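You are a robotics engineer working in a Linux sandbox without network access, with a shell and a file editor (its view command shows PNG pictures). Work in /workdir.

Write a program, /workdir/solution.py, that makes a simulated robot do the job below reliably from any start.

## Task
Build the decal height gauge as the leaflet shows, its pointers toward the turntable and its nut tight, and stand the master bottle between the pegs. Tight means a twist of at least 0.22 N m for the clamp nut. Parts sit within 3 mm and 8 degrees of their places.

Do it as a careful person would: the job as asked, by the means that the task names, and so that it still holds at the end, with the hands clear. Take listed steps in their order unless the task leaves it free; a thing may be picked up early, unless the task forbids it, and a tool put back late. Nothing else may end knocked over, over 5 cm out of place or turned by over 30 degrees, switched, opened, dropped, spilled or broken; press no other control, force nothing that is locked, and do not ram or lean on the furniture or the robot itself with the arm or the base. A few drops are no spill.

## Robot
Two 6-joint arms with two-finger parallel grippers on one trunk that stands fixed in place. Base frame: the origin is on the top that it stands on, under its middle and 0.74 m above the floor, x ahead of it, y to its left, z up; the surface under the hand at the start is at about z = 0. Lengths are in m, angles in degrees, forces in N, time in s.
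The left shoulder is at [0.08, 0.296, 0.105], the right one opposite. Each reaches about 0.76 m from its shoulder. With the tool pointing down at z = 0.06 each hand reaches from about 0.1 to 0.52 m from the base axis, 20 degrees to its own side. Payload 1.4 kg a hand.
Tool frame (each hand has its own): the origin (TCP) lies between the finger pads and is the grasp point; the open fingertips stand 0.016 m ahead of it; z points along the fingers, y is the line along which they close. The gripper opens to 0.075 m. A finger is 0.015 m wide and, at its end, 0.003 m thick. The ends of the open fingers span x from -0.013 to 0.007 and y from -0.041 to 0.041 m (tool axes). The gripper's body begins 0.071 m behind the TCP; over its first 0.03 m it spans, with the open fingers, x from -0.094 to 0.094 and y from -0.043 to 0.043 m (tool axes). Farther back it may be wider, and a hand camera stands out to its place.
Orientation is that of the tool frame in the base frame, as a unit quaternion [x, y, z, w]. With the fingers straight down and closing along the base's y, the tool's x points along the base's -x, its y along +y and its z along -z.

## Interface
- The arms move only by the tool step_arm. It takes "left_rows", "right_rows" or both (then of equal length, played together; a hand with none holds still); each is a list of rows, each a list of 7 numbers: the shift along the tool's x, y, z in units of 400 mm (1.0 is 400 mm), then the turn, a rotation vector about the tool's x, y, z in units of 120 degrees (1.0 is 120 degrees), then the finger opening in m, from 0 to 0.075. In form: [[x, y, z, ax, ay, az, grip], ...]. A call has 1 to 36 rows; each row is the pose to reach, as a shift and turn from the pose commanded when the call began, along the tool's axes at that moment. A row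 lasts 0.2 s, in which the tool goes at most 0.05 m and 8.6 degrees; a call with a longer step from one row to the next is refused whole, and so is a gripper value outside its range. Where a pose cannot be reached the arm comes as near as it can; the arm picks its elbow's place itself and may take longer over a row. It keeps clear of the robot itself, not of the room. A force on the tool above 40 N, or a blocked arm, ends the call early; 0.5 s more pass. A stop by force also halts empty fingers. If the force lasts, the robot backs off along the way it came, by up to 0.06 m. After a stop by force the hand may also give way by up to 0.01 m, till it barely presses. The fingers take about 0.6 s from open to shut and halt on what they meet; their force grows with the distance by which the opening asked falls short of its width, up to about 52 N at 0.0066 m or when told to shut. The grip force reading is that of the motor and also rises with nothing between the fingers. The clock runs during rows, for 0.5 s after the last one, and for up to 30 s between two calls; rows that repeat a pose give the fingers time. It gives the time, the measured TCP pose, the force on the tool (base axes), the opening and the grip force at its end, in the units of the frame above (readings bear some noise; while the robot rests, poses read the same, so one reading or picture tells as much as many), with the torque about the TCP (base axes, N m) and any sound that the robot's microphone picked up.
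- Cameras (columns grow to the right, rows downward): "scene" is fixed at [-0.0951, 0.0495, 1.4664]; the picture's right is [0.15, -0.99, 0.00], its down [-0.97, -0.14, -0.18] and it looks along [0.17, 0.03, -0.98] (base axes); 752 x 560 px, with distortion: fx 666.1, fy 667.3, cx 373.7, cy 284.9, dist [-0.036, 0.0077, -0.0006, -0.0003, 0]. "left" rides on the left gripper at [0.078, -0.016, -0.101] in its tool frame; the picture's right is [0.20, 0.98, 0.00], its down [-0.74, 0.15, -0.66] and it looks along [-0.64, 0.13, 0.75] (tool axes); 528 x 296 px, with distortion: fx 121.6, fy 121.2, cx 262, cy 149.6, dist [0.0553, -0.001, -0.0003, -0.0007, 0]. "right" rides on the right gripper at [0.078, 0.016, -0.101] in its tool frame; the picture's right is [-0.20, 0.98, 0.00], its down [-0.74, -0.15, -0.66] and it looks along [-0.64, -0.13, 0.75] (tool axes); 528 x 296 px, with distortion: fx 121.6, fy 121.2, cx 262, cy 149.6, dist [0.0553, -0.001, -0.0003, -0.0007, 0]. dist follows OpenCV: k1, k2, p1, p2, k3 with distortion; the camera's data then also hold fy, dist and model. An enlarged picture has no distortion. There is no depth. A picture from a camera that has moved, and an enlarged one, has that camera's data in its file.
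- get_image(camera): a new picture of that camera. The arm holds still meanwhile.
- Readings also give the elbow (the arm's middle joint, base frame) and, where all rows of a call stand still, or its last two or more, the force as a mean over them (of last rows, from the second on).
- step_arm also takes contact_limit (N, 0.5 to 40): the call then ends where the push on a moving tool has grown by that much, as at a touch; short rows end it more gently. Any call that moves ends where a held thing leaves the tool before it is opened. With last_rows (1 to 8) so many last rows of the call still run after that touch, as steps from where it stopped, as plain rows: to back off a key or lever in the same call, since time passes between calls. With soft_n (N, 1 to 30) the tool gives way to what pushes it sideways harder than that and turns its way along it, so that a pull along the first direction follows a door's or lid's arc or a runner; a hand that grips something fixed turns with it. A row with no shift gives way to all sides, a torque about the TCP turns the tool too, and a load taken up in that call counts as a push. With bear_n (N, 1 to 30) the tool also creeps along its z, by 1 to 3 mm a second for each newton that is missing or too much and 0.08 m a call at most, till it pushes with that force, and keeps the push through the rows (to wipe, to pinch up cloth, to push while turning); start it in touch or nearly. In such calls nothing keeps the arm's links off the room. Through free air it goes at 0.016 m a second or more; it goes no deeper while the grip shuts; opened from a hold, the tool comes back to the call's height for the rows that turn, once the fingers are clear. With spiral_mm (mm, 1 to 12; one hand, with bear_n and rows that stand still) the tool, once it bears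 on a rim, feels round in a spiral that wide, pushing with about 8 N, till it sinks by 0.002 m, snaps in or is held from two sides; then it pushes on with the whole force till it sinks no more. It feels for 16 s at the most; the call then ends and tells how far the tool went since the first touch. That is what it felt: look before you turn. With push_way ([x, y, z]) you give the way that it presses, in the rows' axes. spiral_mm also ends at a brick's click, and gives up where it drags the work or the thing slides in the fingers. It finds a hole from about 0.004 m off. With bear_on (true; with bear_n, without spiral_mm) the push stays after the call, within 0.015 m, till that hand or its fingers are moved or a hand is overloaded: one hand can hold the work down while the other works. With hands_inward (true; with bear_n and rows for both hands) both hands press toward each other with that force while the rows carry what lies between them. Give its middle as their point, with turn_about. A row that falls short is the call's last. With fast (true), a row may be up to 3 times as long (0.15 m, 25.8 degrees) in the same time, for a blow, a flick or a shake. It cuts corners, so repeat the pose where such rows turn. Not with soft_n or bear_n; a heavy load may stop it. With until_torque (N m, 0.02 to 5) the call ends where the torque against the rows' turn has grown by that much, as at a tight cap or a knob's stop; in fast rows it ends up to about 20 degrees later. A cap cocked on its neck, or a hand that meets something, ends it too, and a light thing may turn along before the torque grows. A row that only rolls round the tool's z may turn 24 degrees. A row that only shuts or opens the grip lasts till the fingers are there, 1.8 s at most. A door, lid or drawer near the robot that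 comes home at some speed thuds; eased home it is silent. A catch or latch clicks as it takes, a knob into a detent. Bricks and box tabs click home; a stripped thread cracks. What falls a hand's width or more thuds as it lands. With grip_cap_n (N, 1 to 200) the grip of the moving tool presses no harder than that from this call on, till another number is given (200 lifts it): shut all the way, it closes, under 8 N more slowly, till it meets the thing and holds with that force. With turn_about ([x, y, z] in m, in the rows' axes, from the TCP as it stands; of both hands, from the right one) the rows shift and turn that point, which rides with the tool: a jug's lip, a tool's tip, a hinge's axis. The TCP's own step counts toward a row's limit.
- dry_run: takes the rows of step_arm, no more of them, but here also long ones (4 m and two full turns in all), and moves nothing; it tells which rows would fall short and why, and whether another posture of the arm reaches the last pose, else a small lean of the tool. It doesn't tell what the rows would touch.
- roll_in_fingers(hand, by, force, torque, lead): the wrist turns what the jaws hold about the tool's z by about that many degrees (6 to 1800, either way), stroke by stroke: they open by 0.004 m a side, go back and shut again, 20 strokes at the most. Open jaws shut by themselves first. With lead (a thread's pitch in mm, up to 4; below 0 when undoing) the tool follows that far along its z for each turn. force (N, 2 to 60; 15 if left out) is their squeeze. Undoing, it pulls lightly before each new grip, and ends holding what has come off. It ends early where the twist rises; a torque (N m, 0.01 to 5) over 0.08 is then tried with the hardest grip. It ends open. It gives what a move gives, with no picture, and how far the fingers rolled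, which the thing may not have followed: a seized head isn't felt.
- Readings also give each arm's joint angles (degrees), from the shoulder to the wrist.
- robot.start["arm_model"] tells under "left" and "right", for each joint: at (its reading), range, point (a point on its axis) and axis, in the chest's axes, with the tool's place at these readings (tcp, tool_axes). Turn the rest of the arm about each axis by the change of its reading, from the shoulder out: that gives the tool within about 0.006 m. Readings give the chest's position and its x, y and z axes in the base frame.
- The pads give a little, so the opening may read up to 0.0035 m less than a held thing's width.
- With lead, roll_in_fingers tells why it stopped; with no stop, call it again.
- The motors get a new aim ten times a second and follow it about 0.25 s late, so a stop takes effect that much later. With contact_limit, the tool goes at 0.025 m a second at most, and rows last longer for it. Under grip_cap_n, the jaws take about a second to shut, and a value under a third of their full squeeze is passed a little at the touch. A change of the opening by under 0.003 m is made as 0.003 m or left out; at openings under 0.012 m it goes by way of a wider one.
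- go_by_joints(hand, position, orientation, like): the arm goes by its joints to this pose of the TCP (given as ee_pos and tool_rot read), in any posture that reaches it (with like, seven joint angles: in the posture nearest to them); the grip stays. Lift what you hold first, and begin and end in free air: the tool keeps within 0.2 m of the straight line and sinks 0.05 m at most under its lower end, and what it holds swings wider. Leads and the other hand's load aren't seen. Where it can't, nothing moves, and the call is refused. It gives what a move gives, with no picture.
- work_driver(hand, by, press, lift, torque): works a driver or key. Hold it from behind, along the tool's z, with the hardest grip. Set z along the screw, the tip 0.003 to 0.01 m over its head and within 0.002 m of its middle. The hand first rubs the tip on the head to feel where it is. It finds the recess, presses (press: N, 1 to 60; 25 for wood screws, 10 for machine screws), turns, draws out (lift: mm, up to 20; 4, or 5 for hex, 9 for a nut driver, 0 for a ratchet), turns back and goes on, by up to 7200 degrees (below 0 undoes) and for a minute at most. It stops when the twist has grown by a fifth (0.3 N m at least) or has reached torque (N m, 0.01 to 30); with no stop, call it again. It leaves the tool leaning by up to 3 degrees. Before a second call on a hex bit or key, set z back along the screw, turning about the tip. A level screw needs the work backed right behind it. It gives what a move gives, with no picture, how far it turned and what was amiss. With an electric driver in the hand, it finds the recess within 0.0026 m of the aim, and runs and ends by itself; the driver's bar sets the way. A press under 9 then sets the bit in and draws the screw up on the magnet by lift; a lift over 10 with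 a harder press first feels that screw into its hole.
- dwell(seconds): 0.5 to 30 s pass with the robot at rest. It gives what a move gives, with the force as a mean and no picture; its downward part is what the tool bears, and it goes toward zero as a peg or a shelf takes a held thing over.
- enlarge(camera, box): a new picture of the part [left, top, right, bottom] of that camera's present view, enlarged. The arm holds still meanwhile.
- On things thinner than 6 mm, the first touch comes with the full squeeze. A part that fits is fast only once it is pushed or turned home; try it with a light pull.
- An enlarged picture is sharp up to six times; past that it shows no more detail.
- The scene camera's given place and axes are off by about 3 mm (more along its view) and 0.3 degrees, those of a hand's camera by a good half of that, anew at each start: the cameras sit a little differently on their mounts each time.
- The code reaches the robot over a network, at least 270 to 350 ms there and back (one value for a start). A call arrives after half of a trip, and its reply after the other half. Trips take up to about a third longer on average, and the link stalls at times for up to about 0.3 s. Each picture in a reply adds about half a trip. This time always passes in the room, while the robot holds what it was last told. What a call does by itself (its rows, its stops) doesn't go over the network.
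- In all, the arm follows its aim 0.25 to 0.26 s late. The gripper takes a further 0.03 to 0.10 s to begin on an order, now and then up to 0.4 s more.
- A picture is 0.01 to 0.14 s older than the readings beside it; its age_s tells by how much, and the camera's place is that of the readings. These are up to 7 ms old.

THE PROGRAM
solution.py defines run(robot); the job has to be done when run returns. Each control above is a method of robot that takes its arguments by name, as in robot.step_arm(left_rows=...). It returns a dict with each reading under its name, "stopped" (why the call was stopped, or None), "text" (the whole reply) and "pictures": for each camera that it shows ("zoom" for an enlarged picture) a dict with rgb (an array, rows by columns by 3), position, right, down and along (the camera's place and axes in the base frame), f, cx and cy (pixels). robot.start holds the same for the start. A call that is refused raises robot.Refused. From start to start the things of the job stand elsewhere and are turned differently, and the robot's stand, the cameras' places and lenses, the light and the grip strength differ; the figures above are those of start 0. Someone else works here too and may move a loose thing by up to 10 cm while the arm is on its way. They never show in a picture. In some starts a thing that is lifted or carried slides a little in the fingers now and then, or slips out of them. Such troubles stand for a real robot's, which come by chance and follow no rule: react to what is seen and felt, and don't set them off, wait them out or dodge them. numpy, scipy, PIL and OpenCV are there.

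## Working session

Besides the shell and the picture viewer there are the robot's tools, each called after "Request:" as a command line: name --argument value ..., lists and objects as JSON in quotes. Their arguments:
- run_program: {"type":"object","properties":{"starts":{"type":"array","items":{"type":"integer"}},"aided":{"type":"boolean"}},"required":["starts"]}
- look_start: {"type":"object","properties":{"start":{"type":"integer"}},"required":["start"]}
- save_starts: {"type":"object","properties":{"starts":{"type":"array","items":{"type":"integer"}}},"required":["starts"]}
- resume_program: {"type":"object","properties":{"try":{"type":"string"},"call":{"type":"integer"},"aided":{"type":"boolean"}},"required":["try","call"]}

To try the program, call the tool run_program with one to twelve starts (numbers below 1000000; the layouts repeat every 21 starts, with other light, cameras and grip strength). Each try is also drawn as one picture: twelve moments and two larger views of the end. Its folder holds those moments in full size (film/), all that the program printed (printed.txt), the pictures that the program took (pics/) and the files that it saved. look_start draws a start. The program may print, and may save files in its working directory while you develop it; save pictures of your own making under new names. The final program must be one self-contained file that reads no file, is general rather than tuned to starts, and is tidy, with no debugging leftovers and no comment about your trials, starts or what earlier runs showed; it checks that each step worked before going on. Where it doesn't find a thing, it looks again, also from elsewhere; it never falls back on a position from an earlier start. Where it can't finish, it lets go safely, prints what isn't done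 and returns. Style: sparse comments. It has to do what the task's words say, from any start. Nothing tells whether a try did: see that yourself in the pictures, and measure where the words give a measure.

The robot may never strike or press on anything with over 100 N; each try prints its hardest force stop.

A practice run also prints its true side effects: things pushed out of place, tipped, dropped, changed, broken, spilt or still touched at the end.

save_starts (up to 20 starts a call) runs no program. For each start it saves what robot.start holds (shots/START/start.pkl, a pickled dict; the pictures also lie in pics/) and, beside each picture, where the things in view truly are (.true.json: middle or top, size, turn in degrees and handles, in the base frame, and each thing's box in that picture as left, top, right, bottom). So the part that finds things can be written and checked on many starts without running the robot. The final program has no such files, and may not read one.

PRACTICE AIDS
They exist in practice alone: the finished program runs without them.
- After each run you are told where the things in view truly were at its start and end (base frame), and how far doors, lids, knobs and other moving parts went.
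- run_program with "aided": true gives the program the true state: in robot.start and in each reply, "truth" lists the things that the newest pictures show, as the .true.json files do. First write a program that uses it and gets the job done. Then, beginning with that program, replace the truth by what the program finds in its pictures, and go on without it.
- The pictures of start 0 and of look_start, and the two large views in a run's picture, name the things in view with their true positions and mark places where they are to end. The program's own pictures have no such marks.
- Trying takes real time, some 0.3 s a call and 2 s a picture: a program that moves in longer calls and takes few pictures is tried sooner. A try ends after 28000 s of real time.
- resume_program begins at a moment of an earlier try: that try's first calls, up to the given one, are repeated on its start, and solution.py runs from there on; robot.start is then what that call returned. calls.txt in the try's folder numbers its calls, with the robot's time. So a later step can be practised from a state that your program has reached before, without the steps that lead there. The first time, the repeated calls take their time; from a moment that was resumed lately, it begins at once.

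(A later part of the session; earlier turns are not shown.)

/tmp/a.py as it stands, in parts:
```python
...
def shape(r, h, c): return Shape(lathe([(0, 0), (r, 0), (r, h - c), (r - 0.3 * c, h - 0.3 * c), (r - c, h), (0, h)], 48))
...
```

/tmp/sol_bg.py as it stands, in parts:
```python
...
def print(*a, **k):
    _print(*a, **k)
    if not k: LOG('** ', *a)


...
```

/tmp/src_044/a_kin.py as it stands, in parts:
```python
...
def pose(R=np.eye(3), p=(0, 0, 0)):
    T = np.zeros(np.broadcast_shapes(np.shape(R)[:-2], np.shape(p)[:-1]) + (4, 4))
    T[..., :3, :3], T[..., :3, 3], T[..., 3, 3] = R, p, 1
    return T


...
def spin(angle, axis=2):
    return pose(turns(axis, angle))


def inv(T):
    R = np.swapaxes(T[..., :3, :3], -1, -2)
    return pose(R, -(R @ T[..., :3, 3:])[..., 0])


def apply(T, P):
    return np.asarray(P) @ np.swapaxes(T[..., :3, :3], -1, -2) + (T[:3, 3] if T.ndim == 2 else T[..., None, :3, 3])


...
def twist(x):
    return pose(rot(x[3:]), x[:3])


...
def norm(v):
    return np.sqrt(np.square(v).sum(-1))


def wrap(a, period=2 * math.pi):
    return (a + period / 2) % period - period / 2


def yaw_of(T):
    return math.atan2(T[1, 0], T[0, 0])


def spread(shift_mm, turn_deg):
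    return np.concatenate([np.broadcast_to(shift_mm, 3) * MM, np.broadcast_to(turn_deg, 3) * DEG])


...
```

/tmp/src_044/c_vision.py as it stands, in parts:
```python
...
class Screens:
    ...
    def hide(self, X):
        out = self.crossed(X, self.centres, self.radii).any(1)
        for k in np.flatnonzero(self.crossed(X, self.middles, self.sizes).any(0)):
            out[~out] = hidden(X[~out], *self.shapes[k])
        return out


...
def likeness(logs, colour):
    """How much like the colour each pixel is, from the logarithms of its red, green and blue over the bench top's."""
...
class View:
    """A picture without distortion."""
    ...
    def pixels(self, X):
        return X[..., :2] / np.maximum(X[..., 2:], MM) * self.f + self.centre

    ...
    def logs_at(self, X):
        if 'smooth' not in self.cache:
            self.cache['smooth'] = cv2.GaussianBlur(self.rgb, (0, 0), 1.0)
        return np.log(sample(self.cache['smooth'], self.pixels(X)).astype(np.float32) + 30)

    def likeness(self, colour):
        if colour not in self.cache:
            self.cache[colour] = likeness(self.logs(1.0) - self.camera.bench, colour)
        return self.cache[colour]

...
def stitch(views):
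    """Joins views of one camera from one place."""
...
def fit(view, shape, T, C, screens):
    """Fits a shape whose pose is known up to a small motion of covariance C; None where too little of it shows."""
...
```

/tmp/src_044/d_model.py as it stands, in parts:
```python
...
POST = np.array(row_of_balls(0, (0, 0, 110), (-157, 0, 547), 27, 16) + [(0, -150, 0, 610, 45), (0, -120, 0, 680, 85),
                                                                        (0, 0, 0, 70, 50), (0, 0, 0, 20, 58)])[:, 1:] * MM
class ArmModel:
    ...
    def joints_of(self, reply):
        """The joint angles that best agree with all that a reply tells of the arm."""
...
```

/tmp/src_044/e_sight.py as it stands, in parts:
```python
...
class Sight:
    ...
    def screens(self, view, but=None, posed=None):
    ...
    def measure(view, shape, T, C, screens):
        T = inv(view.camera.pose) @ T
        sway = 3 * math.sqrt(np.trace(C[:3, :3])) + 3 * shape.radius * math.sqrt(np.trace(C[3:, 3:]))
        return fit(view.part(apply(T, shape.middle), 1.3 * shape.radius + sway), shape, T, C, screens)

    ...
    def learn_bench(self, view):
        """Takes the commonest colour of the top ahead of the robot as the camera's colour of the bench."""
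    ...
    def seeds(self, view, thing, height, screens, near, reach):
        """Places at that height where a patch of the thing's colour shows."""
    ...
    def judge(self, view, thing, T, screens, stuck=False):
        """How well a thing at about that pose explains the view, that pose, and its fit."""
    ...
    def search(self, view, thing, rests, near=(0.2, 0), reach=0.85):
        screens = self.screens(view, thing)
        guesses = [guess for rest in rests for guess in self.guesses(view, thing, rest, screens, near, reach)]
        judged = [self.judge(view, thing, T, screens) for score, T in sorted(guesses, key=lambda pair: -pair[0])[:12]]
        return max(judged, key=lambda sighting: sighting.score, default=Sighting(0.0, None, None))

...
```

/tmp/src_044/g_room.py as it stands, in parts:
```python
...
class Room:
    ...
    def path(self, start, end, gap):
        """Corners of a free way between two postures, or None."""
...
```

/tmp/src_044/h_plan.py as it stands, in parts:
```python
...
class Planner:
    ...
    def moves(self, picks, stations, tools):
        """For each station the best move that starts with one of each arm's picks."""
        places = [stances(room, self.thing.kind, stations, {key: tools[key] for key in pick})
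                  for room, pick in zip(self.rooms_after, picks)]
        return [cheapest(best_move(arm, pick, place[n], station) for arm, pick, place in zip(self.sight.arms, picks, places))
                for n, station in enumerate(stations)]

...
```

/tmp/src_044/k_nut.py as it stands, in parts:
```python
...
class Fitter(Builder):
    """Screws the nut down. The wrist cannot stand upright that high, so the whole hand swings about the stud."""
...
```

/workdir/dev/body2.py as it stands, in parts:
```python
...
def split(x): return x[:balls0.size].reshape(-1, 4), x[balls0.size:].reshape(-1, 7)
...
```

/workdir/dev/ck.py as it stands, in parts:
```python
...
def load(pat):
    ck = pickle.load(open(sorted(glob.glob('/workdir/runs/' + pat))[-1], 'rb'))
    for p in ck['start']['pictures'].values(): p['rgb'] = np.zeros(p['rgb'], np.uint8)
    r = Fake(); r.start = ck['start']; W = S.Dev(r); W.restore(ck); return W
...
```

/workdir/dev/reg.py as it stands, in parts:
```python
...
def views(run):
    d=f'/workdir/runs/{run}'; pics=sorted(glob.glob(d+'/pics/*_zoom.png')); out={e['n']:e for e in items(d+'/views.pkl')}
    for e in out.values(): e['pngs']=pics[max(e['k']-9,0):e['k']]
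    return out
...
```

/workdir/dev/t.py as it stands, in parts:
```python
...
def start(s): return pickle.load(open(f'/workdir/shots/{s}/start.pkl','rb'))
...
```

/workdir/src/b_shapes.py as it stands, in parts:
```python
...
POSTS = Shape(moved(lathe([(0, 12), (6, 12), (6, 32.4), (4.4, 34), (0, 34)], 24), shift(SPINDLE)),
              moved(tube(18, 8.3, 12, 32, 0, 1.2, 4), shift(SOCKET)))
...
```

Request:
run_program --starts '[2039]' --aided true

```text
start 2039: the program ran to its end; ended at 244 s after 190 calls; force stops 0; side effects: none; picture: runs/048_start2039/film.png
truly, at the start (base frame, m): bronze bush middle [0.516, 0.138, 0.011], turned 173.0 degrees; thrust bearing middle [0.482, 0.391, 0.006], turned -72.0 degrees; turntable cross middle [0.769, 0.151, 0.007], turned 67.0 degrees; centring peg middle [0.695, 0.369, 0.017], turned -135.0 degrees; centring peg middle [0.663, 0.338, 0.017], turned -135.0 degrees; centring peg middle [0.631, 0.306, 0.017], turned -135.0 degrees; centring peg middle [0.599, 0.274, 0.017], turned -135.0 degrees; square column middle [0.28, -0.181, 0.103], turned -100.0 degrees; yellow pointer middle [0.193, 0.011, 0.006], turned 123.0 degrees; green spacer middle [0.215, -0.194, 0.014], turned 134.0 degrees; green pointer middle [0.076, -0.13, 0.006], turned 139.0 degrees; orange spacer middle [0.075, 0.059, 0.023], turned 147.0 degrees; orange pointer middle [0.263, 0.018, 0.006], turned 133.0 degrees; purple spacer middle [0.462, 0.015, 0.01], turned 120.0 degrees; purple pointer middle [0.126, -0.044, 0.006], turned 169.0 degrees; thick washer middle [0.365, -0.114, 0.005], turned 149.0 degrees
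truly, at the end (base frame, m): bronze bush middle [0.4, 0.195, 0.023], turned -172.0 degrees; thrust bearing middle [0.482, 0.391, 0.006], turned -72.0 degrees; turntable cross middle [0.769, 0.151, 0.007], turned 67.0 degrees; centring peg middle [0.695, 0.369, 0.017], turned -135.0 degrees; centring peg middle [0.663, 0.338, 0.017], turned -135.0 degrees; centring peg middle [0.631, 0.306, 0.017], turned -135.0 degrees; centring peg middle [0.599, 0.274, 0.017], turned -135.0 degrees; square column middle [0.28, -0.181, 0.103], turned -100.0 degrees; yellow pointer middle [0.193, 0.011, 0.006], turned 123.0 degrees; green spacer middle [0.215, -0.194, 0.014], turned 134.0 degrees; green pointer middle [0.076, -0.13, 0.006], turned 139.0 degrees; orange spacer middle [0.075, 0.059, 0.023], turned 147.0 degrees; orange pointer middle [0.263, 0.018, 0.006], turned 133.0 degrees; purple spacer middle [0.462, 0.015, 0.01], turned 120.0 degrees; purple pointer middle [0.126, -0.044, 0.006], turned 169.0 degrees; thick washer middle [0.365, -0.114, 0.005], turned 149.0 degrees
Trouble('dev stop')
```

```bash
cd /workdir; cut -c1-230 runs/047_start2022/log.txt | head -60; grep -n "found plate\|== \|\*\*\|!!" runs/048_start2039/log.txt | cut -c1-200; grep "found plate" runs/045_start2039/log.txt
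```

```text
 301  622.2 == column
 302  622.2     see scene z2.8 plate 0.92/0.1  0.1s
 303  622.2     see scene z2.8 plate 0.81/0.4  0.1s
 303  622.2   planned in 0.5s
 305  628.0   travel left [ 6.9 20.5 -8.4 49.  -2.2  0.9] 0.0s
 305  628.0  pick column right grip 1 tilt 47 slant 0 cost 1.8 short 0 
 307  633.2   travel right [ 20.5 -33.8  20.9  57.3  23.  -12.7] 0.0s
 308  633.2     see right z1.4 plate 0.70/0.9; cross 0.39/0.8; column 0.75/0.4 e=[-1.3 -1.9  0.1]y-0.6t0 fing [0.86, 0.78] 0.6s
 309  633.2     see right z2.3 plate 0.72/0.9; column 0.64/0.4 e=[-1.4 -2.1  0.1]y-0.7t0 fing [0.88, 0.88] 0.4s
 310  641.6    glide err [-0.2 -0.3  1.1] 0.3 pay 0.0 droop [ 0.1  0.2  0.1  0.1 -0.1  0.1] F [1.1, -0.1, 0.4]
 311  641.6     see right z3.2 plate 0.65/0.6 fing [0.82, 0.79] 0.1s
 312  645.7    glide err [ 0.2 -0.6  1.1] 0.4 pay 0.0 droop [ 0.1  0.2  0.1  0.1 -0.1  0.1] F [-0.5, -0.8, -0.8]
 313  647.2   held gap 11.8 off [-21.4   0.  -19.4] [0.  0.3 0. ]
 314  653.6    glide err [-3.7 -1.1 -4.9] 1.3 pay 1.9 droop [ 0.2  0.1  0.2  0.1 -0.2  0.1] F [1.1, -1.0, -2.7]
 315  657.1   travel right [ 60.2  15.  -15.   42.8  -8.4  18.7] 0.1s
 316  661.0   travel left [  7.4 -22.6   3.4  62.7   2.1  65.6] 0.0s
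 317  661.0     see left z1.3 plate 0.76/0.9; column 0.36/0.9 e=[ 3.9  3.3 49.8]y0.3t1  1.5s
 318  661.0     see left z2.2 plate 0.75/0.6; column 0.46/0.7 e=[-2.8 -2.7 50.7]y0.3t1  0.5s
 319  661.0     see right z1.3 plate 0.89/0.3; column 0.69/0.8 e=[-3.7 -3.   0.4]y0.3t1  0.3s
 320  661.0     see right z2.2 plate 0.90/0.3; column 0.72/0.6 e=[-3.6 -3.1  0.3]y0.3t1  0.4s
 321  670.7    glide err [-2.   0.5  0.4] 0.4 pay 2.0 droop [ 0.2  0.1  0.2  0.2 -0.1  0.2] F [-1.4, -1.6, -3.1]
 322  670.7     see left z2.2 plate 0.87/0.7; column 0.79/0.7 e=[-2.2 -2.3 -0.4]y-0.6t1  0.5s
 323  670.7     see right z1.3 plate 0.88/0.3; column 0.70/0.8 e=[-2.6 -0.9  0.8]y-0.4t1  0.2s
 324  670.7     see right z2.1 plate 0.89/0.3; column 0.75/0.6 e=[-2.5 -1.1  0.6]y-0.5t1  0.4s
 325  677.6    glide err [-0.2  0.4 -3.9] 0.6 pay 2.1 droop [ 0.2  0.2  0.1  0.1 -0.   0.2] F [0.6, 0.6, -2.5]
 326  677.6     see left z2.3 plate 0.84/0.8; column 0.81/0.8 e=[-2.4 -1.4  0.6]y0.2t1  0.6s
 327  677.6     see right z1.3 plate 0.89/0.3; column 0.70/0.7 e=[-2.5 -1.3  0.8]y0.2t1  0.3s
 328  677.6     see right z2.1 plate 0.89/0.3; column 0.74/0.6 e=[-2.5 -1.5  0.5]y0.2t1  0.4s
 329  684.7    glide err [0.1 0.2 1.9] 0.4 pay 1.9 droop [ 0.2  0.1  0.2  0.1 -0.   0.1] F [-2.0, -2.2, -5.1]
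 330  684.7     see left z2.3 plate 0.85/0.7; column 0.80/0.8 e=[-1.8 -0.8  0.6]y0.1t0  0.6s
 331  684.7     see right z1.3 plate 0.90/0.3; column 0.70/0.7 e=[-1.9 -0.5  0.8]y0.1t0  0.3s
 332  684.7     see right z2.0 plate 0.91/0.3; column 0.72/0.7 e=[-1.8 -0.7  0.7]y0.1t0  0.4s
 333  691.8    glide err [-0.6  1.  -0.8] 0.3 pay 2.0 droop [0.2 0.2 0.1 0.1 0.  0.2] F [0.7, 0.4, -2.0]
 334  691.8     see left z2.3 plate 0.87/0.7; column 0.83/0.8 e=[-3.  -1.1  0.4]y0.1t1  0.6s
 335  691.8     see right z1.3 plate 0.90/0.3; column 0.69/0.7 e=[-2.8 -1.3  0.4]y0.1t1  0.3s
 336  691.8     see right z2.0 plate 0.90/0.3; column 0.75/0.7 e=[-2.8 -1.6  0.1]y0.0t1  0.4s
 337  698.5   sink to 13.0: from [-0.1  0.5 22.3] [-0.   0.2 -0.1] got [ 0.2 -0.8 10.9] [-0.   0.2  0. ] True F [-0.5, 0.1, -2.8]
 338  702.1   sink to -1.0: from [ 0.2 -0.8 10.9] [-0.   0.2  0. ] got [ 0.5 -0.6  0.6] [ 0.3 -0.2 -0. ] True F [-0.4, 0.4, -2.6]
 340  703.5     see right z1.4 plate 0.84/0.3; column 0.75/0.7 e=[-2.3 -0.9  0.7]y-0.7t0 fing [0.87, 0.84] 0.4s
 342  707.9     see right z1.3 plate 0.90/0.2; column 0.68/0.3 e=[-2.4 -0.9  0.8]y-0.8t0 fing [0.89, 0.86] 0.3s
 342  707.9 == yellow spacer
 342  707.9 Traceback (most recent call last):
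  File "solution.py", line 2646, in run
    W.build(); print('DONE')
    ~~~~~~~^^
  File "solution.py", line 2454, in build
    self.fit_part(self.things[name])
    ~~~~~~~~~~~~~^^^^^^^^^^^^^^^^^^^
  File "solution.py", line 2589, in fit_part
    if thing.name == ('yellow spacer' if SPY.r.start['time_s'] > 0 else 'bearing'): raise Trouble('dev stop')
                                                                                    ^^^^^^^^^^^^^^^^^^^^^^^^^
<run_path>.Trouble: dev stop

 342  707.9 **  Trouble('dev stop')
 343  712.6   travel left [ 7.   9.7 -5.1 31.  -1.8  1.1] 0.0s
 344  717.3   travel right [ -2.4 -24.9 -14.6  21.6   1.3   6.9] 0.0s
12: 108   78.2     found plate [377.6 173.2  -0. ] up 1.0 score 0.69
50: 163  164.6 == bush
76: 189  239.7 == bearing
85:    if thing.name == ('yellow spacer' if SPY.r.start['time_s'] > 0 else 'bearing'): raise Trouble('dev stop')
89: 189  239.7 **  Trouble('dev stop')
  50   31.6     found plate [375.3 168.6  -0. ] up 1.0 score 0.67
```

```bash
cd /workdir; rm -f resume.txt; grep '!!' runs/042_start2022/log.txt | cut -c1-200 | head -5; head -24 runs/048_start2039/log.txt | cut -c1-200; echo; head -12 runs/045_start2039/log.txt | cut -c1-200; for d in runs/04[1258]_*; do grep -m1 "found plate" $d/log.txt | awk -v d=$d '{print d, $1, $NF}'; done | awk '{printf "%s:%s:%s ", substr($1,15), $2, $3}'
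```

```text
 111  184.9   !! step_arm stopped in row 25 (left hand): the force on the tool passed its limit at 40 N (the readings are from after the stop); the commanded pose is now the measured one []
 438  975.4   !! step_arm None ['heard: thud']
 744 1829.4   !! step_arm stopped in row 12 (left hand): the torque grew by the amount asked; the commanded pose is now the measured one []
   9    0.0     see scene z2.6   0.0s
  18    0.0     see left z2.7   0.0s
  29   12.9     see right z2.7   0.0s
  40   21.2     see scene z2.6   0.0s
  50   32.0     see left z2.7   0.0s
  60   41.2     see right z2.7   0.0s
  69   41.2     see scene z2.6   0.0s
  79   55.3     see left z2.7   0.0s
  89   64.4     see right z2.7   0.0s
  98   64.4     see scene z2.6   0.0s
 108   78.2     see left z2.7   0.0s
 108   78.2     found plate [377.6 173.2  -0. ] up 1.0 score 0.69
 108   78.2     found bottle [619.7 196.   -0. ] up 1.0 score 0.82
 108   78.2     found rack [645.6 329.    0. ] up 1.0 score 0.83
 108   78.2     found yellow pointer [181.4  29.6   0. ] up 1.0 score 0.78
 108   78.2     found orange pointer [249.6  35.9   0. ] up 1.0 score 0.81
 108   78.2     found yellow spacer [266.3  87.9   0. ] up 1.0 score 0.87
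 108   78.2     found bush [518.7 144.4  -0. ] up 1.0 score 0.83
 109   91.7   travel left [-16.7   4.5 -35.6  74.9  12.6  65.7] 0.0s
 118   91.7     see left z2.7 plate 0.58/0.9  0.4s
 118   91.7     found leaflet [ 436.4 -100.7    0.1] up 1.0 score 0.70
 118   91.7     found holder [347.7 -26.4  -0. ] up 1.0 score 0.84
 118   91.7     found green spacer [ 209.8 -191.7   -0. ] up 1.0 score 0.75
 118   91.7     found purple spacer [455.5  17.   -0. ] up 1.0 score 0.68

   9    0.0     see scene z2.6   0.0s
  18    0.0     see left z2.7   0.0s
  29   12.6     see right z2.7   0.0s
  40   21.0     see scene z2.6   0.0s
  50   31.6     see left z2.7   0.0s
  50   31.6     found plate [375.3 168.6  -0. ] up 1.0 score 0.67
  50   31.6     found bottle [624.3 188.   -0. ] up 1.0 score 0.91
  50   31.6     found rack [647.9 323.2   0. ] up 1.0 score 0.86
  50   31.6     found green pointer [  56.2 -125.1   -0. ] up 1.0 score 0.73
  50   31.6     found orange spacer [71.9 49.3  0. ] up 1.0 score 0.87
  50   31.6     found purple spacer [464.9   9.3  -0. ] up 1.0 score 0.59
  50   31.6     found bush [518.6 134.9  -0. ] up 1.0 score 0.65
2007:9:0.79 2008:9:0.85 2009:9:0.77 2010:9:0.87 2011:9:0.75 2013:9:0.68 2014:9:0.79 2015:9:0.72 2016:9:0.80 2017:9:0.75 2018:9:0.69 2020:9:0.51 2021:9:0.84 2022:9:0.69 2023:9:0.68 2025:9:0.71 2026:9:0.71 2027:60:0.79 2028:9:0.79 2029:9:0.79 2030:9:0.77 2032:9:0.68 2033:9:0.80 2034:9:0.74 2035:9:0.72 2036:9:0.73 2037:9:0.83 2038:9:0.80 2039:50:0.67 2041:9:0.72 2042:9:0.84 2043:9:0.67 2039:108:0.69 
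```

View /workdir/runs/048_start2039/film.png

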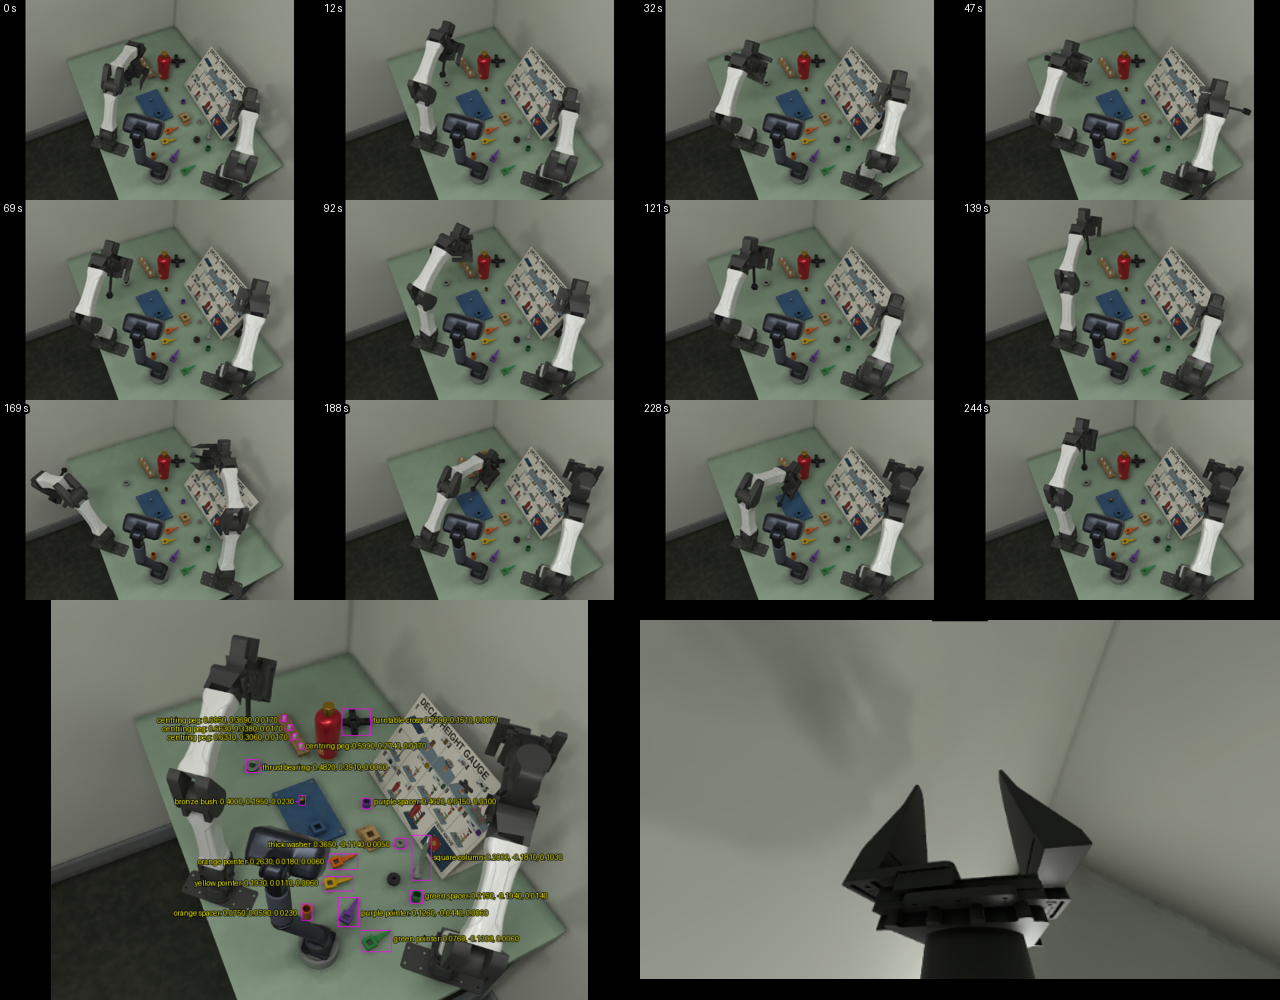

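```bash
cd /workdir/dev; cat ck.py | head -40; cat > flip2.py <<'EOF'
from ck import *
import json, cv2, types, sys
def pic(path):
    d = json.load(open(path[:-4] + '.json')); d['rgb'] = cv2.imread(path)[..., ::-1].copy(); return d
def items(p):
    with open(p,'rb') as f:
        while True:
            try: yield pickle.load(f)
            except Exception: return
def one(d):
    ckf=glob.glob(d+'/ck_*bush*')[0]; st=pickle.load(open(ckf,'rb'))['start']
    W0=load(os.path.basename(d)+'/ck_*bush*'); true=W0.plate.pose
    for p in st['pictures'].values(): p['rgb']=np.zeros(p['rgb'],np.uint8)
    W=Fitter(types.SimpleNamespace(start=st))
    pics=sorted(glob.glob(d+'/pics/*_zoom.png'), key=lambda p:int(os.path.basename(p).split('_')[0])); out=[]; mv=list(items(d+'/moves.pkl'))
    for e in items(d+'/views.pkl'):
        k=e['k']
        if 'plate' in e['poses']: break
        for a in W.arms:
            m=[m for m in mv if m['hand']==a.hand and m['n']<=e['n']]; a.q=m[-1]['q'] if m else a.joints_of(st)
        cam={'scene':W.scene,'left':W.arms[0].camera,'right':W.arms[1].camera}[e['cam']]
        ps=[pic(p) for p in pics[k-9:k]]
        v=stitch([View(cam,p['rgb'],p['f'],(p['cx'],p['cy'])) for p in ps])
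        if cam.bench is None: W.learn_bench(v)
        if cam.bench is None: out.append(e['cam'][0]+' nobench'); continue
        best=W.search(v,W.plate,W.plate.kind.rests[:1])
        if not best.score: out.append(e['cam'][0]+' none'); continue
        T=best.pose if abs(wrap(yaw_of(inv(true)@best.pose)))<1.5 else best.pose@spin(math.pi)
        s=W.screens(v,W.plate); j=[W.judge(v,W.plate,T@spin(t),s) for t in (0,math.pi)]
        C=np.diag(np.square(spread(1.5,0.5))); F=best.pose@twist(best.fit.motion)@inv(best.pose)@T if 0 else best.pose@twist(best.fit.motion)
        if abs(wrap(yaw_of(inv(true)@F)))>1.5: F=F@spin(math.pi)
        f=[W.measure(v,POSTS,F@spin(t),C,s) for t in (0,math.pi)]
        out.append(f"{e['cam'][0]} d{norm(F[:2,3]-true[:2,3])*1000:.0f} {j[0].score:.2f}-{j[1].score:.2f} "+(f"P{f[0].score:.2f}-{f[1].score:.2f}/{f[0].share:.1f},{f[1].share:.1f}" if all(f) else f'P{[x and round(x.score,2) for x in f]}'))
    return d[14:]+' '+' | '.join(out)
from multiprocessing import Pool
ds=[d for d in sorted(glob.glob('/workdir/runs/04[1258]_*')) if glob.glob(d+'/ck_*bush*')]
with Pool(2) as p:
    for l in p.imap(one,ds): print(l,flush=True)
EOF
OMP_NUM_THREADS=1 PYTHONPATH=.:$PYTHONPATH timeout 560 python flip2.py
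```

```text
import sys, os, glob, pickle, importlib.util
import numpy as np
spec = importlib.util.spec_from_file_location('sol', '/workdir/solution.py'); S = importlib.util.module_from_spec(spec); spec.loader.exec_module(S)
globals().update({k: v for k, v in vars(S).items() if not k.startswith('__') and k != 'print'})
class Fake:
    class Refused(Exception): pass
def load(pat):
    ck = pickle.load(open(sorted(glob.glob('/workdir/runs/' + pat))[-1], 'rb'))
    for p in ck['start']['pictures'].values(): p['rgb'] = np.zeros(p['rgb'], np.uint8)
    r = Fake(); r.start = ck['start']; W = S.Dev(r); W.restore(ck); return W
def nearest(W, arm, n=6):
    b = arm.balls(arm.frames); out = []
    for t in W.known():
        if t is arm.load: continue
        g = clearance(b, t.pose, t.kind.solids) - arm.radii
        for i in np.argsort(g)[:3]: out.append((round(g[i] * 1000, 1), t.name, int(arm.ball_links[i]), (arm.ball_places[i] * 1000).round().tolist(), arm.radii[i]))
    return sorted(out)[:n]
041_start2007 s d5 0.79-0.66 P0.75-0.02/1.0,1.0
041_start2008 s d7 0.85-0.70 P0.77-0.03/1.0,1.0
041_start2009 s d7 0.77-0.65 P0.73-0.02/1.0,1.0
041_start2010 s d1 0.87-0.73 P0.83-0.04/1.0,1.0
041_start2011 s d3 0.75-0.60 P0.72-0.08/0.9,1.0
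041_start2013 s d3 0.68-0.57 P0.68-0.06/0.3,1.0
041_start2014 s d5 0.79-0.67 P0.74-0.05/1.0,1.0
041_start2015 s d3 0.72-0.60 P0.65-0.16/1.0,0.3
041_start2016 s d7 0.80-0.63 P0.78-0.05/1.0,0.8
041_start2017 s d19 0.75-0.55 P0.63-0.22/1.0,1.0
041_start2018 s d9 0.69-0.59 P0.76-0.23/0.8,0.2
042_start2020 s d4 0.51-0.45 P0.78-0.04/0.1,0.6
042_start2021 s d3 0.84-0.70 P0.76-0.06/1.0,1.0
042_start2022 s d3 0.69-0.60 P0.67-0.03/0.9,0.2
042_start2023 s d3 0.68-0.51 P0.77-0.09/0.5,1.0
042_start2025 s d4 0.71-0.59 P0.82-0.19/1.0,0.2
042_start2026 s d3 0.71-0.63 P0.81-0.24/0.8,0.2
042_start2027 s d392 0.21-0.17 P0.12-0.22/1.0,1.0 | l none | r d40 0.15-0.13 P0.02-0.05/0.9,0.2 | s d16 0.46-0.45 P0.50-0.51/0.8,0.2 | l none | r d8 0.79-0.66 P0.70-0.08/1.0,0.7
042_start2028 s d7 0.79-0.66 P0.71-0.05/1.0,1.0
042_start2029 s d3 0.79-0.68 P0.68-0.11/1.0,1.0
042_start2030 s d4 0.77-0.64 P0.70-0.04/1.0,1.0
045_start2032 s d2 0.68-0.50 P0.64-0.08/0.5,1.0
045_start2033 s d11 0.80-0.66 P0.71-0.05/1.0,1.0
045_start2034 s d4 0.74-0.65 P0.51-0.03/1.0,1.0
045_start2035 s d11 0.72-0.55 P0.80-0.08/1.0,1.0
045_start2036 s d3 0.73-0.61 P0.65-0.11/1.0,0.5
045_start2037 s d7 0.83-0.69 P0.81-0.05/1.0,0.8
045_start2038 s d4 0.80-0.66 P0.72-0.05/1.0,1.0
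045_start2039 s d418 0.10-0.10 P0.09-0.13/0.5,0.8 | l d18 0.42-0.47 P0.03-0.26/1.0,0.7 | r d365 0.19-0.00 P0.14-0.06/1.0,1.0 | s d365 0.10-0.00 P0.23-0.13/1.0,1.0 | l d28 0.67-0.52 P0.06-0.55/0.9,0.5
045_start2041 s d3 0.72-0.63 P0.84-0.26/0.8,0.2
045_start2042 s d5 0.84-0.70 P0.78-0.05/1.0,1.0
045_start2043 s d2 0.67-0.59 P0.67-0.05/0.9,0.2
048_start2039 s d419 0.10-0.10 P0.13-0.09/0.8,0.5 | l d16 0.47-0.45 P0.30-0.04/0.7,1.0 | r d366 0.00-0.20 P0.06-0.14/1.0,1.0 | s d366 0.00-0.09 P0.13-0.23/1.0,1.0 | l d28 0.52-0.68 P0.56-0.02/0.5,0.9 | r d37 0.46-0.34 P0.13-0.08/0.5,0.9 | s d354 0.00-0.10 P0.13-0.25/1.0,1.0 | l d108 0.28-0.14 P0.04-0.08/1.0,1.0 | r none | s d360 0.00-0.13 P0.11-0.22/1.0,1.0 | l d32 0.51-0.68 P0.44-0.09/1.0,1.0
```

```bash
cd /workdir; ls runs/048_start2039/ov | head; python -c "
import cv2,numpy as np
a=cv2.imread('runs/048_start2039/ov/0040.jpg'); b=cv2.imread('runs/042_start2027/ov/0040.jpg'); print(a.shape,b.shape)
ims=[cv2.resize(i,(900,670)) for i in (a,b)]
cv2.imwrite('/tmp/m.png',np.hstack(ims))"
```

```text
0009.jpg
0018.jpg
0029.jpg
0040.jpg
0050.jpg
0060.jpg
0069.jpg
0079.jpg
0089.jpg
0098.jpg
(1472, 1978, 3) (1479, 1987, 3)
```

View /tmp/m.png

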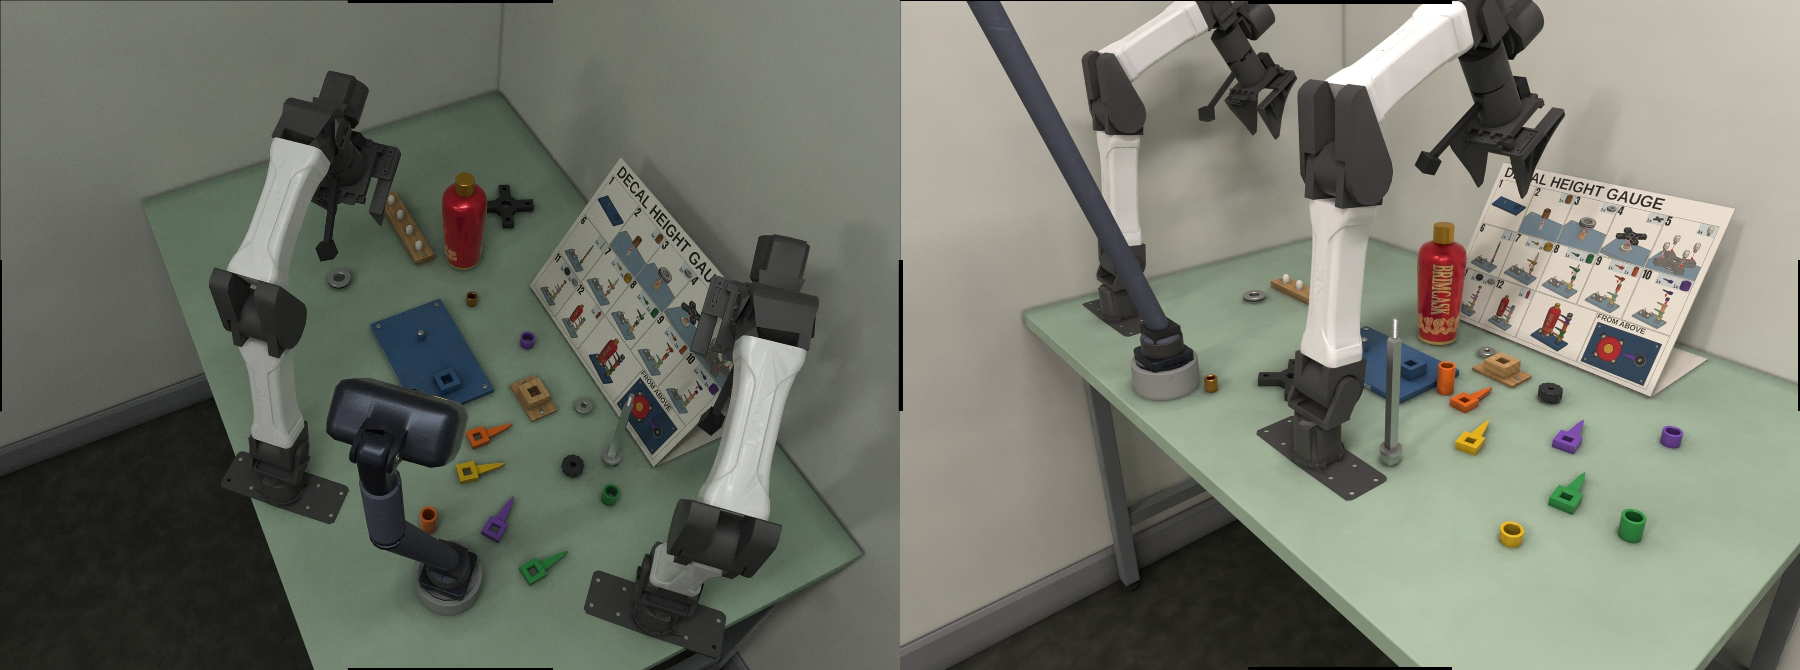

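```bash
cd /workdir/dev; cat > flip3.py <<'EOF'
from ck import *
import json, cv2, types, sys
def pic(path):
    d = json.load(open(path[:-4] + '.json')); d['rgb'] = cv2.imread(path)[..., ::-1].copy(); return d
d='/workdir/runs/048_start2039'
ckf=glob.glob(d+'/ck_*bush*')[0]; st=pickle.load(open(ckf,'rb'))['start']
W0=load(os.path.basename(d)+'/ck_*bush*'); true=W0.plate.pose
for p in st['pictures'].values(): p['rgb']=np.zeros(p['rgb'],np.uint8)
W=Fitter(types.SimpleNamespace(start=st))
pics=sorted(glob.glob(d+'/pics/*_zoom.png'), key=lambda p:int(os.path.basename(p).split('_')[0]))
v=stitch([View(W.scene,p['rgb'],p['f'],(p['cx'],p['cy'])) for p in map(pic,pics[:9])])
W.learn_bench(v); print(W.scene.bench, W0.scene.bench)
s=W.screens(v,W.plate)
print('seeds',W.seeds(v,W.plate,0.012,s,(0.2,0),0.85)*1000, true[:3,3]*1000)
X=apply(inv(W.scene.pose@np.eye(4)), apply(true,[(x,y,0.012) for x in (-0.08,0,0.08) for y in (-0.05,0,0.05)]))
np.set_printoptions(precision=2)
print(s.hide(X)); L=v.logs_at(X[None])-W.scene.bench; print(L, likeness(L,'blue'))
j=W.judge(v,W.plate,true,s); print(j.score,j.fit.score,j.fit.share)
im=v.rgb[...,::-1].copy()
for b in POST:
    Y=apply(inv(W.scene.pose),b[:3]); cv2.circle(im,tuple(v.pixels(Y).astype(int).tolist()),int(b[3]*v.f/Y[2]),(0,255,255),2)
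cv2.imwrite('/tmp/m.png',cv2.resize(im,None,fx=.5,fy=.5))
EOF
OMP_NUM_THREADS=1 PYTHONPATH=.:$PYTHONPATH timeout 560 python flip3.py; grep -n "def likeness" -B22 -A14 ../src/c_vision.py
```

```text
[4.8 4.9 4.8] [4.8 4.9 4.8]
seeds [[ 374. -226.   12.]
 [ 806.  -66.   12.]] [368.9 164.6  -0.1]
[ True  True  True  True  True  True False  True  True]
[[[-0.64 -0.46 -0.11]
  [-0.9  -0.74 -0.38]
  [-0.79 -0.85 -0.67]
  [-0.61 -0.44 -0.1 ]
  [-0.62 -0.45 -0.1 ]
  [-0.59 -0.44 -0.09]
  [-0.59 -0.46 -0.13]
  [-0.62 -0.45 -0.1 ]
  [-0.64 -0.46 -0.11]]] [[1. 1. 0. 1. 1. 1. 1. 1. 1.]]
0.0 0.9393657460734599 0.11653116531165311
43-        along = np.clip(X @ centres.T / depth, 0, depth)
44-        return np.square(centres).sum(1) - 2 * along * (X @ centres.T / depth) + along ** 2 < radii ** 2
45-
46-    def hide(self, X):
47-        out = self.crossed(X, self.centres, self.radii).any(1)
48-        for k in np.flatnonzero(self.crossed(X, self.middles, self.sizes).any(0)):
49-            out[~out] = hidden(X[~out], *self.shapes[k])
50-        return out
51-
52-
53-# Hue (degrees, or None for a grey), least and most saturation, least and most shade; all against the bench top.
54-COLOURS = {'blue': (133, 0.2, 0.6, -1, 0.3), 'wood': (305, 0.22, 0.45, -0.6, 0.2), 'red': (358, 0.35, 2, -1.4, 0.2),
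55-           'bronze': (299, 0.26, 0.7, -1.2, -0.25), 'yellow': (283, 0.4, 2, -0.9, 0.4), 'orange': (322, 0.42, 2, -1.1, 0.3),
56-           'green': (216, 0.38, 2, -1.2, 0.1), 'purple': (63, 0.28, 2, -1.1, 0.3),
57-           'white': (None, 0, 0.085, -0.45, 1), 'steel': (None, 0, 0.075, -0.6, 0.6), 'black': (None, 0, 0.09, -2, -0.5),
58-           'mirror': (None, 0, 0.092, -0.6, 0.6)}
59-
60-
61-def within(value, low, high, soft):
62-    return np.clip(np.minimum(value - low, high - value) / soft + 1, 0, 1)
63-
64-
65:def likeness(logs, colour):
66-    """How much like the colour each pixel is, from the logarithms of its red, green and blue over the bench top's."""
67-    red, blue = (logs[..., k] - logs[..., 1] - 0.09 for k in (0, 2))
68-    hue, *limits = COLOURS[colour]
69-    like = within(np.hypot(red, blue), *limits[:2], 0.1 if hue else 0.03) * within(logs.mean(-1), *limits[2:], 0.15)
70-    if hue:
71-        like *= within(wrap(np.arctan2(blue, red) / DEG - hue, 360), -9, 9, 8)
72-    return like.astype(np.float32)
73-
74-
75-class View:
76-    """A picture without distortion."""
77-
78-    def __init__(self, camera, rgb, f, centre):
79-        self.camera, self.rgb, self.f, self.centre = camera, rgb, float(f), np.array(centre, float)
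--
93-    def part(self, X, radius, most=1000):
94-        """The part that shows all within the radius of a point, made smaller if over so many pixels wide."""
95-        uv = self.pixels(X + radius * np.vstack([np.eye(3), -np.eye(3)]))
96-        low = np.clip(uv.min(0) - 8, 0, self.size - 16).astype(int)
97-        high = np.clip(uv.max(0) + 8, low + 16, self.size).astype(int)
98-        part = View(self.camera, self.rgb[low[1]:high[1], low[0]:high[0]], self.f, self.centre - low)
99-        return part.shrunk(math.ceil((high - low).max() / most))
100-
101-    def shrunk(self, k):
102-        if k <= 1:
103-            return self
104-        rgb = cv2.resize(self.rgb, None, fx=1 / k, fy=1 / k, interpolation=cv2.INTER_AREA)
105-        return View(self.camera, rgb, self.f / k, (self.centre + 0.5) / k - 0.5)
106-
107-    def logs(self, blur):
108-        return np.log(cv2.GaussianBlur(self.rgb.astype(np.float32), (0, 0), blur) + 30)
109-
110-    def logs_at(self, X):
111-        if 'smooth' not in self.cache:
112-            self.cache['smooth'] = cv2.GaussianBlur(self.rgb, (0, 0), 1.0)
113-        return np.log(sample(self.cache['smooth'], self.pixels(X)).astype(np.float32) + 30)
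114-
115:    def likeness(self, colour):
116-        if colour not in self.cache:
117-            self.cache[colour] = likeness(self.logs(1.0) - self.camera.bench, colour)
118-        return self.cache[colour]
119-
120-    def slopes(self, blur):
121-        if blur not in self.cache:
122-            image = self.logs(blur)
123-            self.cache[blur] = [cv2.Sobel(image, cv2.CV_32F, *d, scale=blur / 8) for d in ((1, 0), (0, 1))]
124-        return self.cache[blur]
125-
126-    def edge_maps(self):
127-        """For each of twelve directions, how clearly an edge runs across it at each pixel."""
128-        if 'edges' not in self.cache:
129-            gx, gy = self.slopes(1.5)
```

View /tmp/m.png

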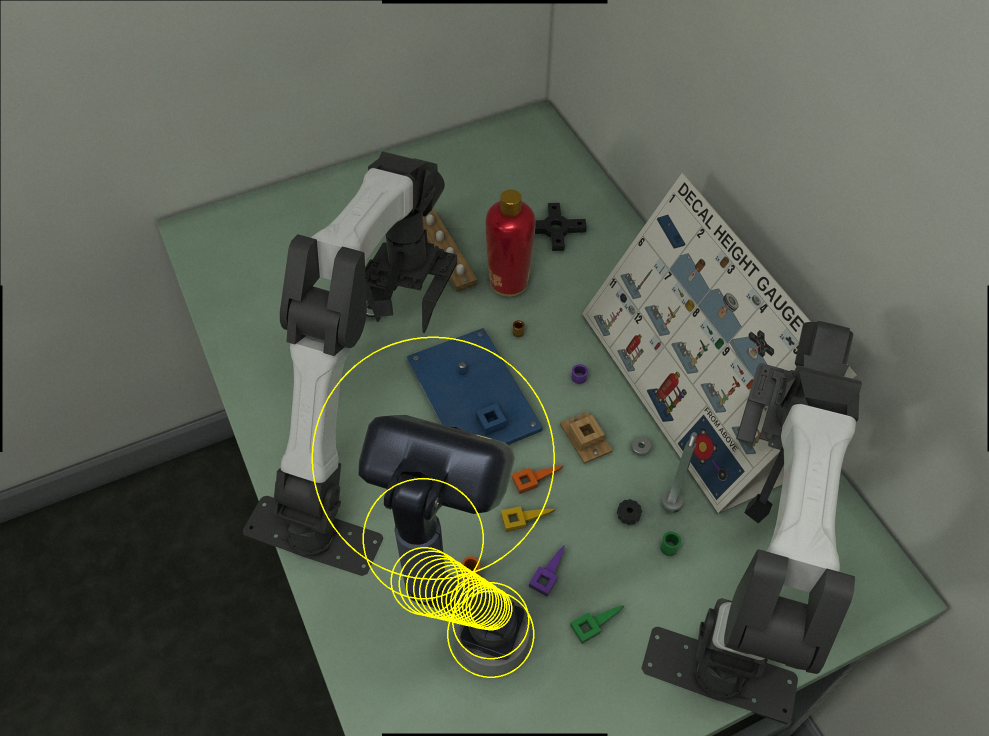

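```bash
cd /workdir/dev; cat > head.py <<'EOF'
import glob, json, cv2, numpy as np, pickle
out=[]
for f in sorted(glob.glob('/workdir/shots/*/start.pkl')):
    st=pickle.load(open(f,'rb')); p=st['pictures']['scene']
    R=np.array([p['right'],p['down'],p['along']]); X=R@(np.array([-0.12,0,0.68])-p['position'])
    if X[2]<=0: continue
    uv=X[:2]/X[2]*p['f']+[p['cx'],p['cy']]; h,w=p['rgb'].shape[:2]
    if 20<uv[0]<w-20 and 20<uv[1]<h-20:
        im=p['rgb'][...,::-1].copy()
        for r in (0.062,0.085): cv2.circle(im,tuple(uv.astype(int).tolist()),int(r*p['f']/X[2]),(0,255,255),1)
        im=cv2.copyMakeBorder(im,150,150,150,150,cv2.BORDER_CONSTANT); u,v=uv.astype(int)
        out.append(cv2.resize(im[v:v+300,u:u+300],(260,260)))
print(len(out)); out=out[:24]; out+= [out[0]*0]*(-len(out)%6)
cv2.imwrite('/tmp/m.png',np.vstack([np.hstack(out[i:i+6]) for i in range(0,len(out),6)]))
EOF
python head.py
```

```text
25
```

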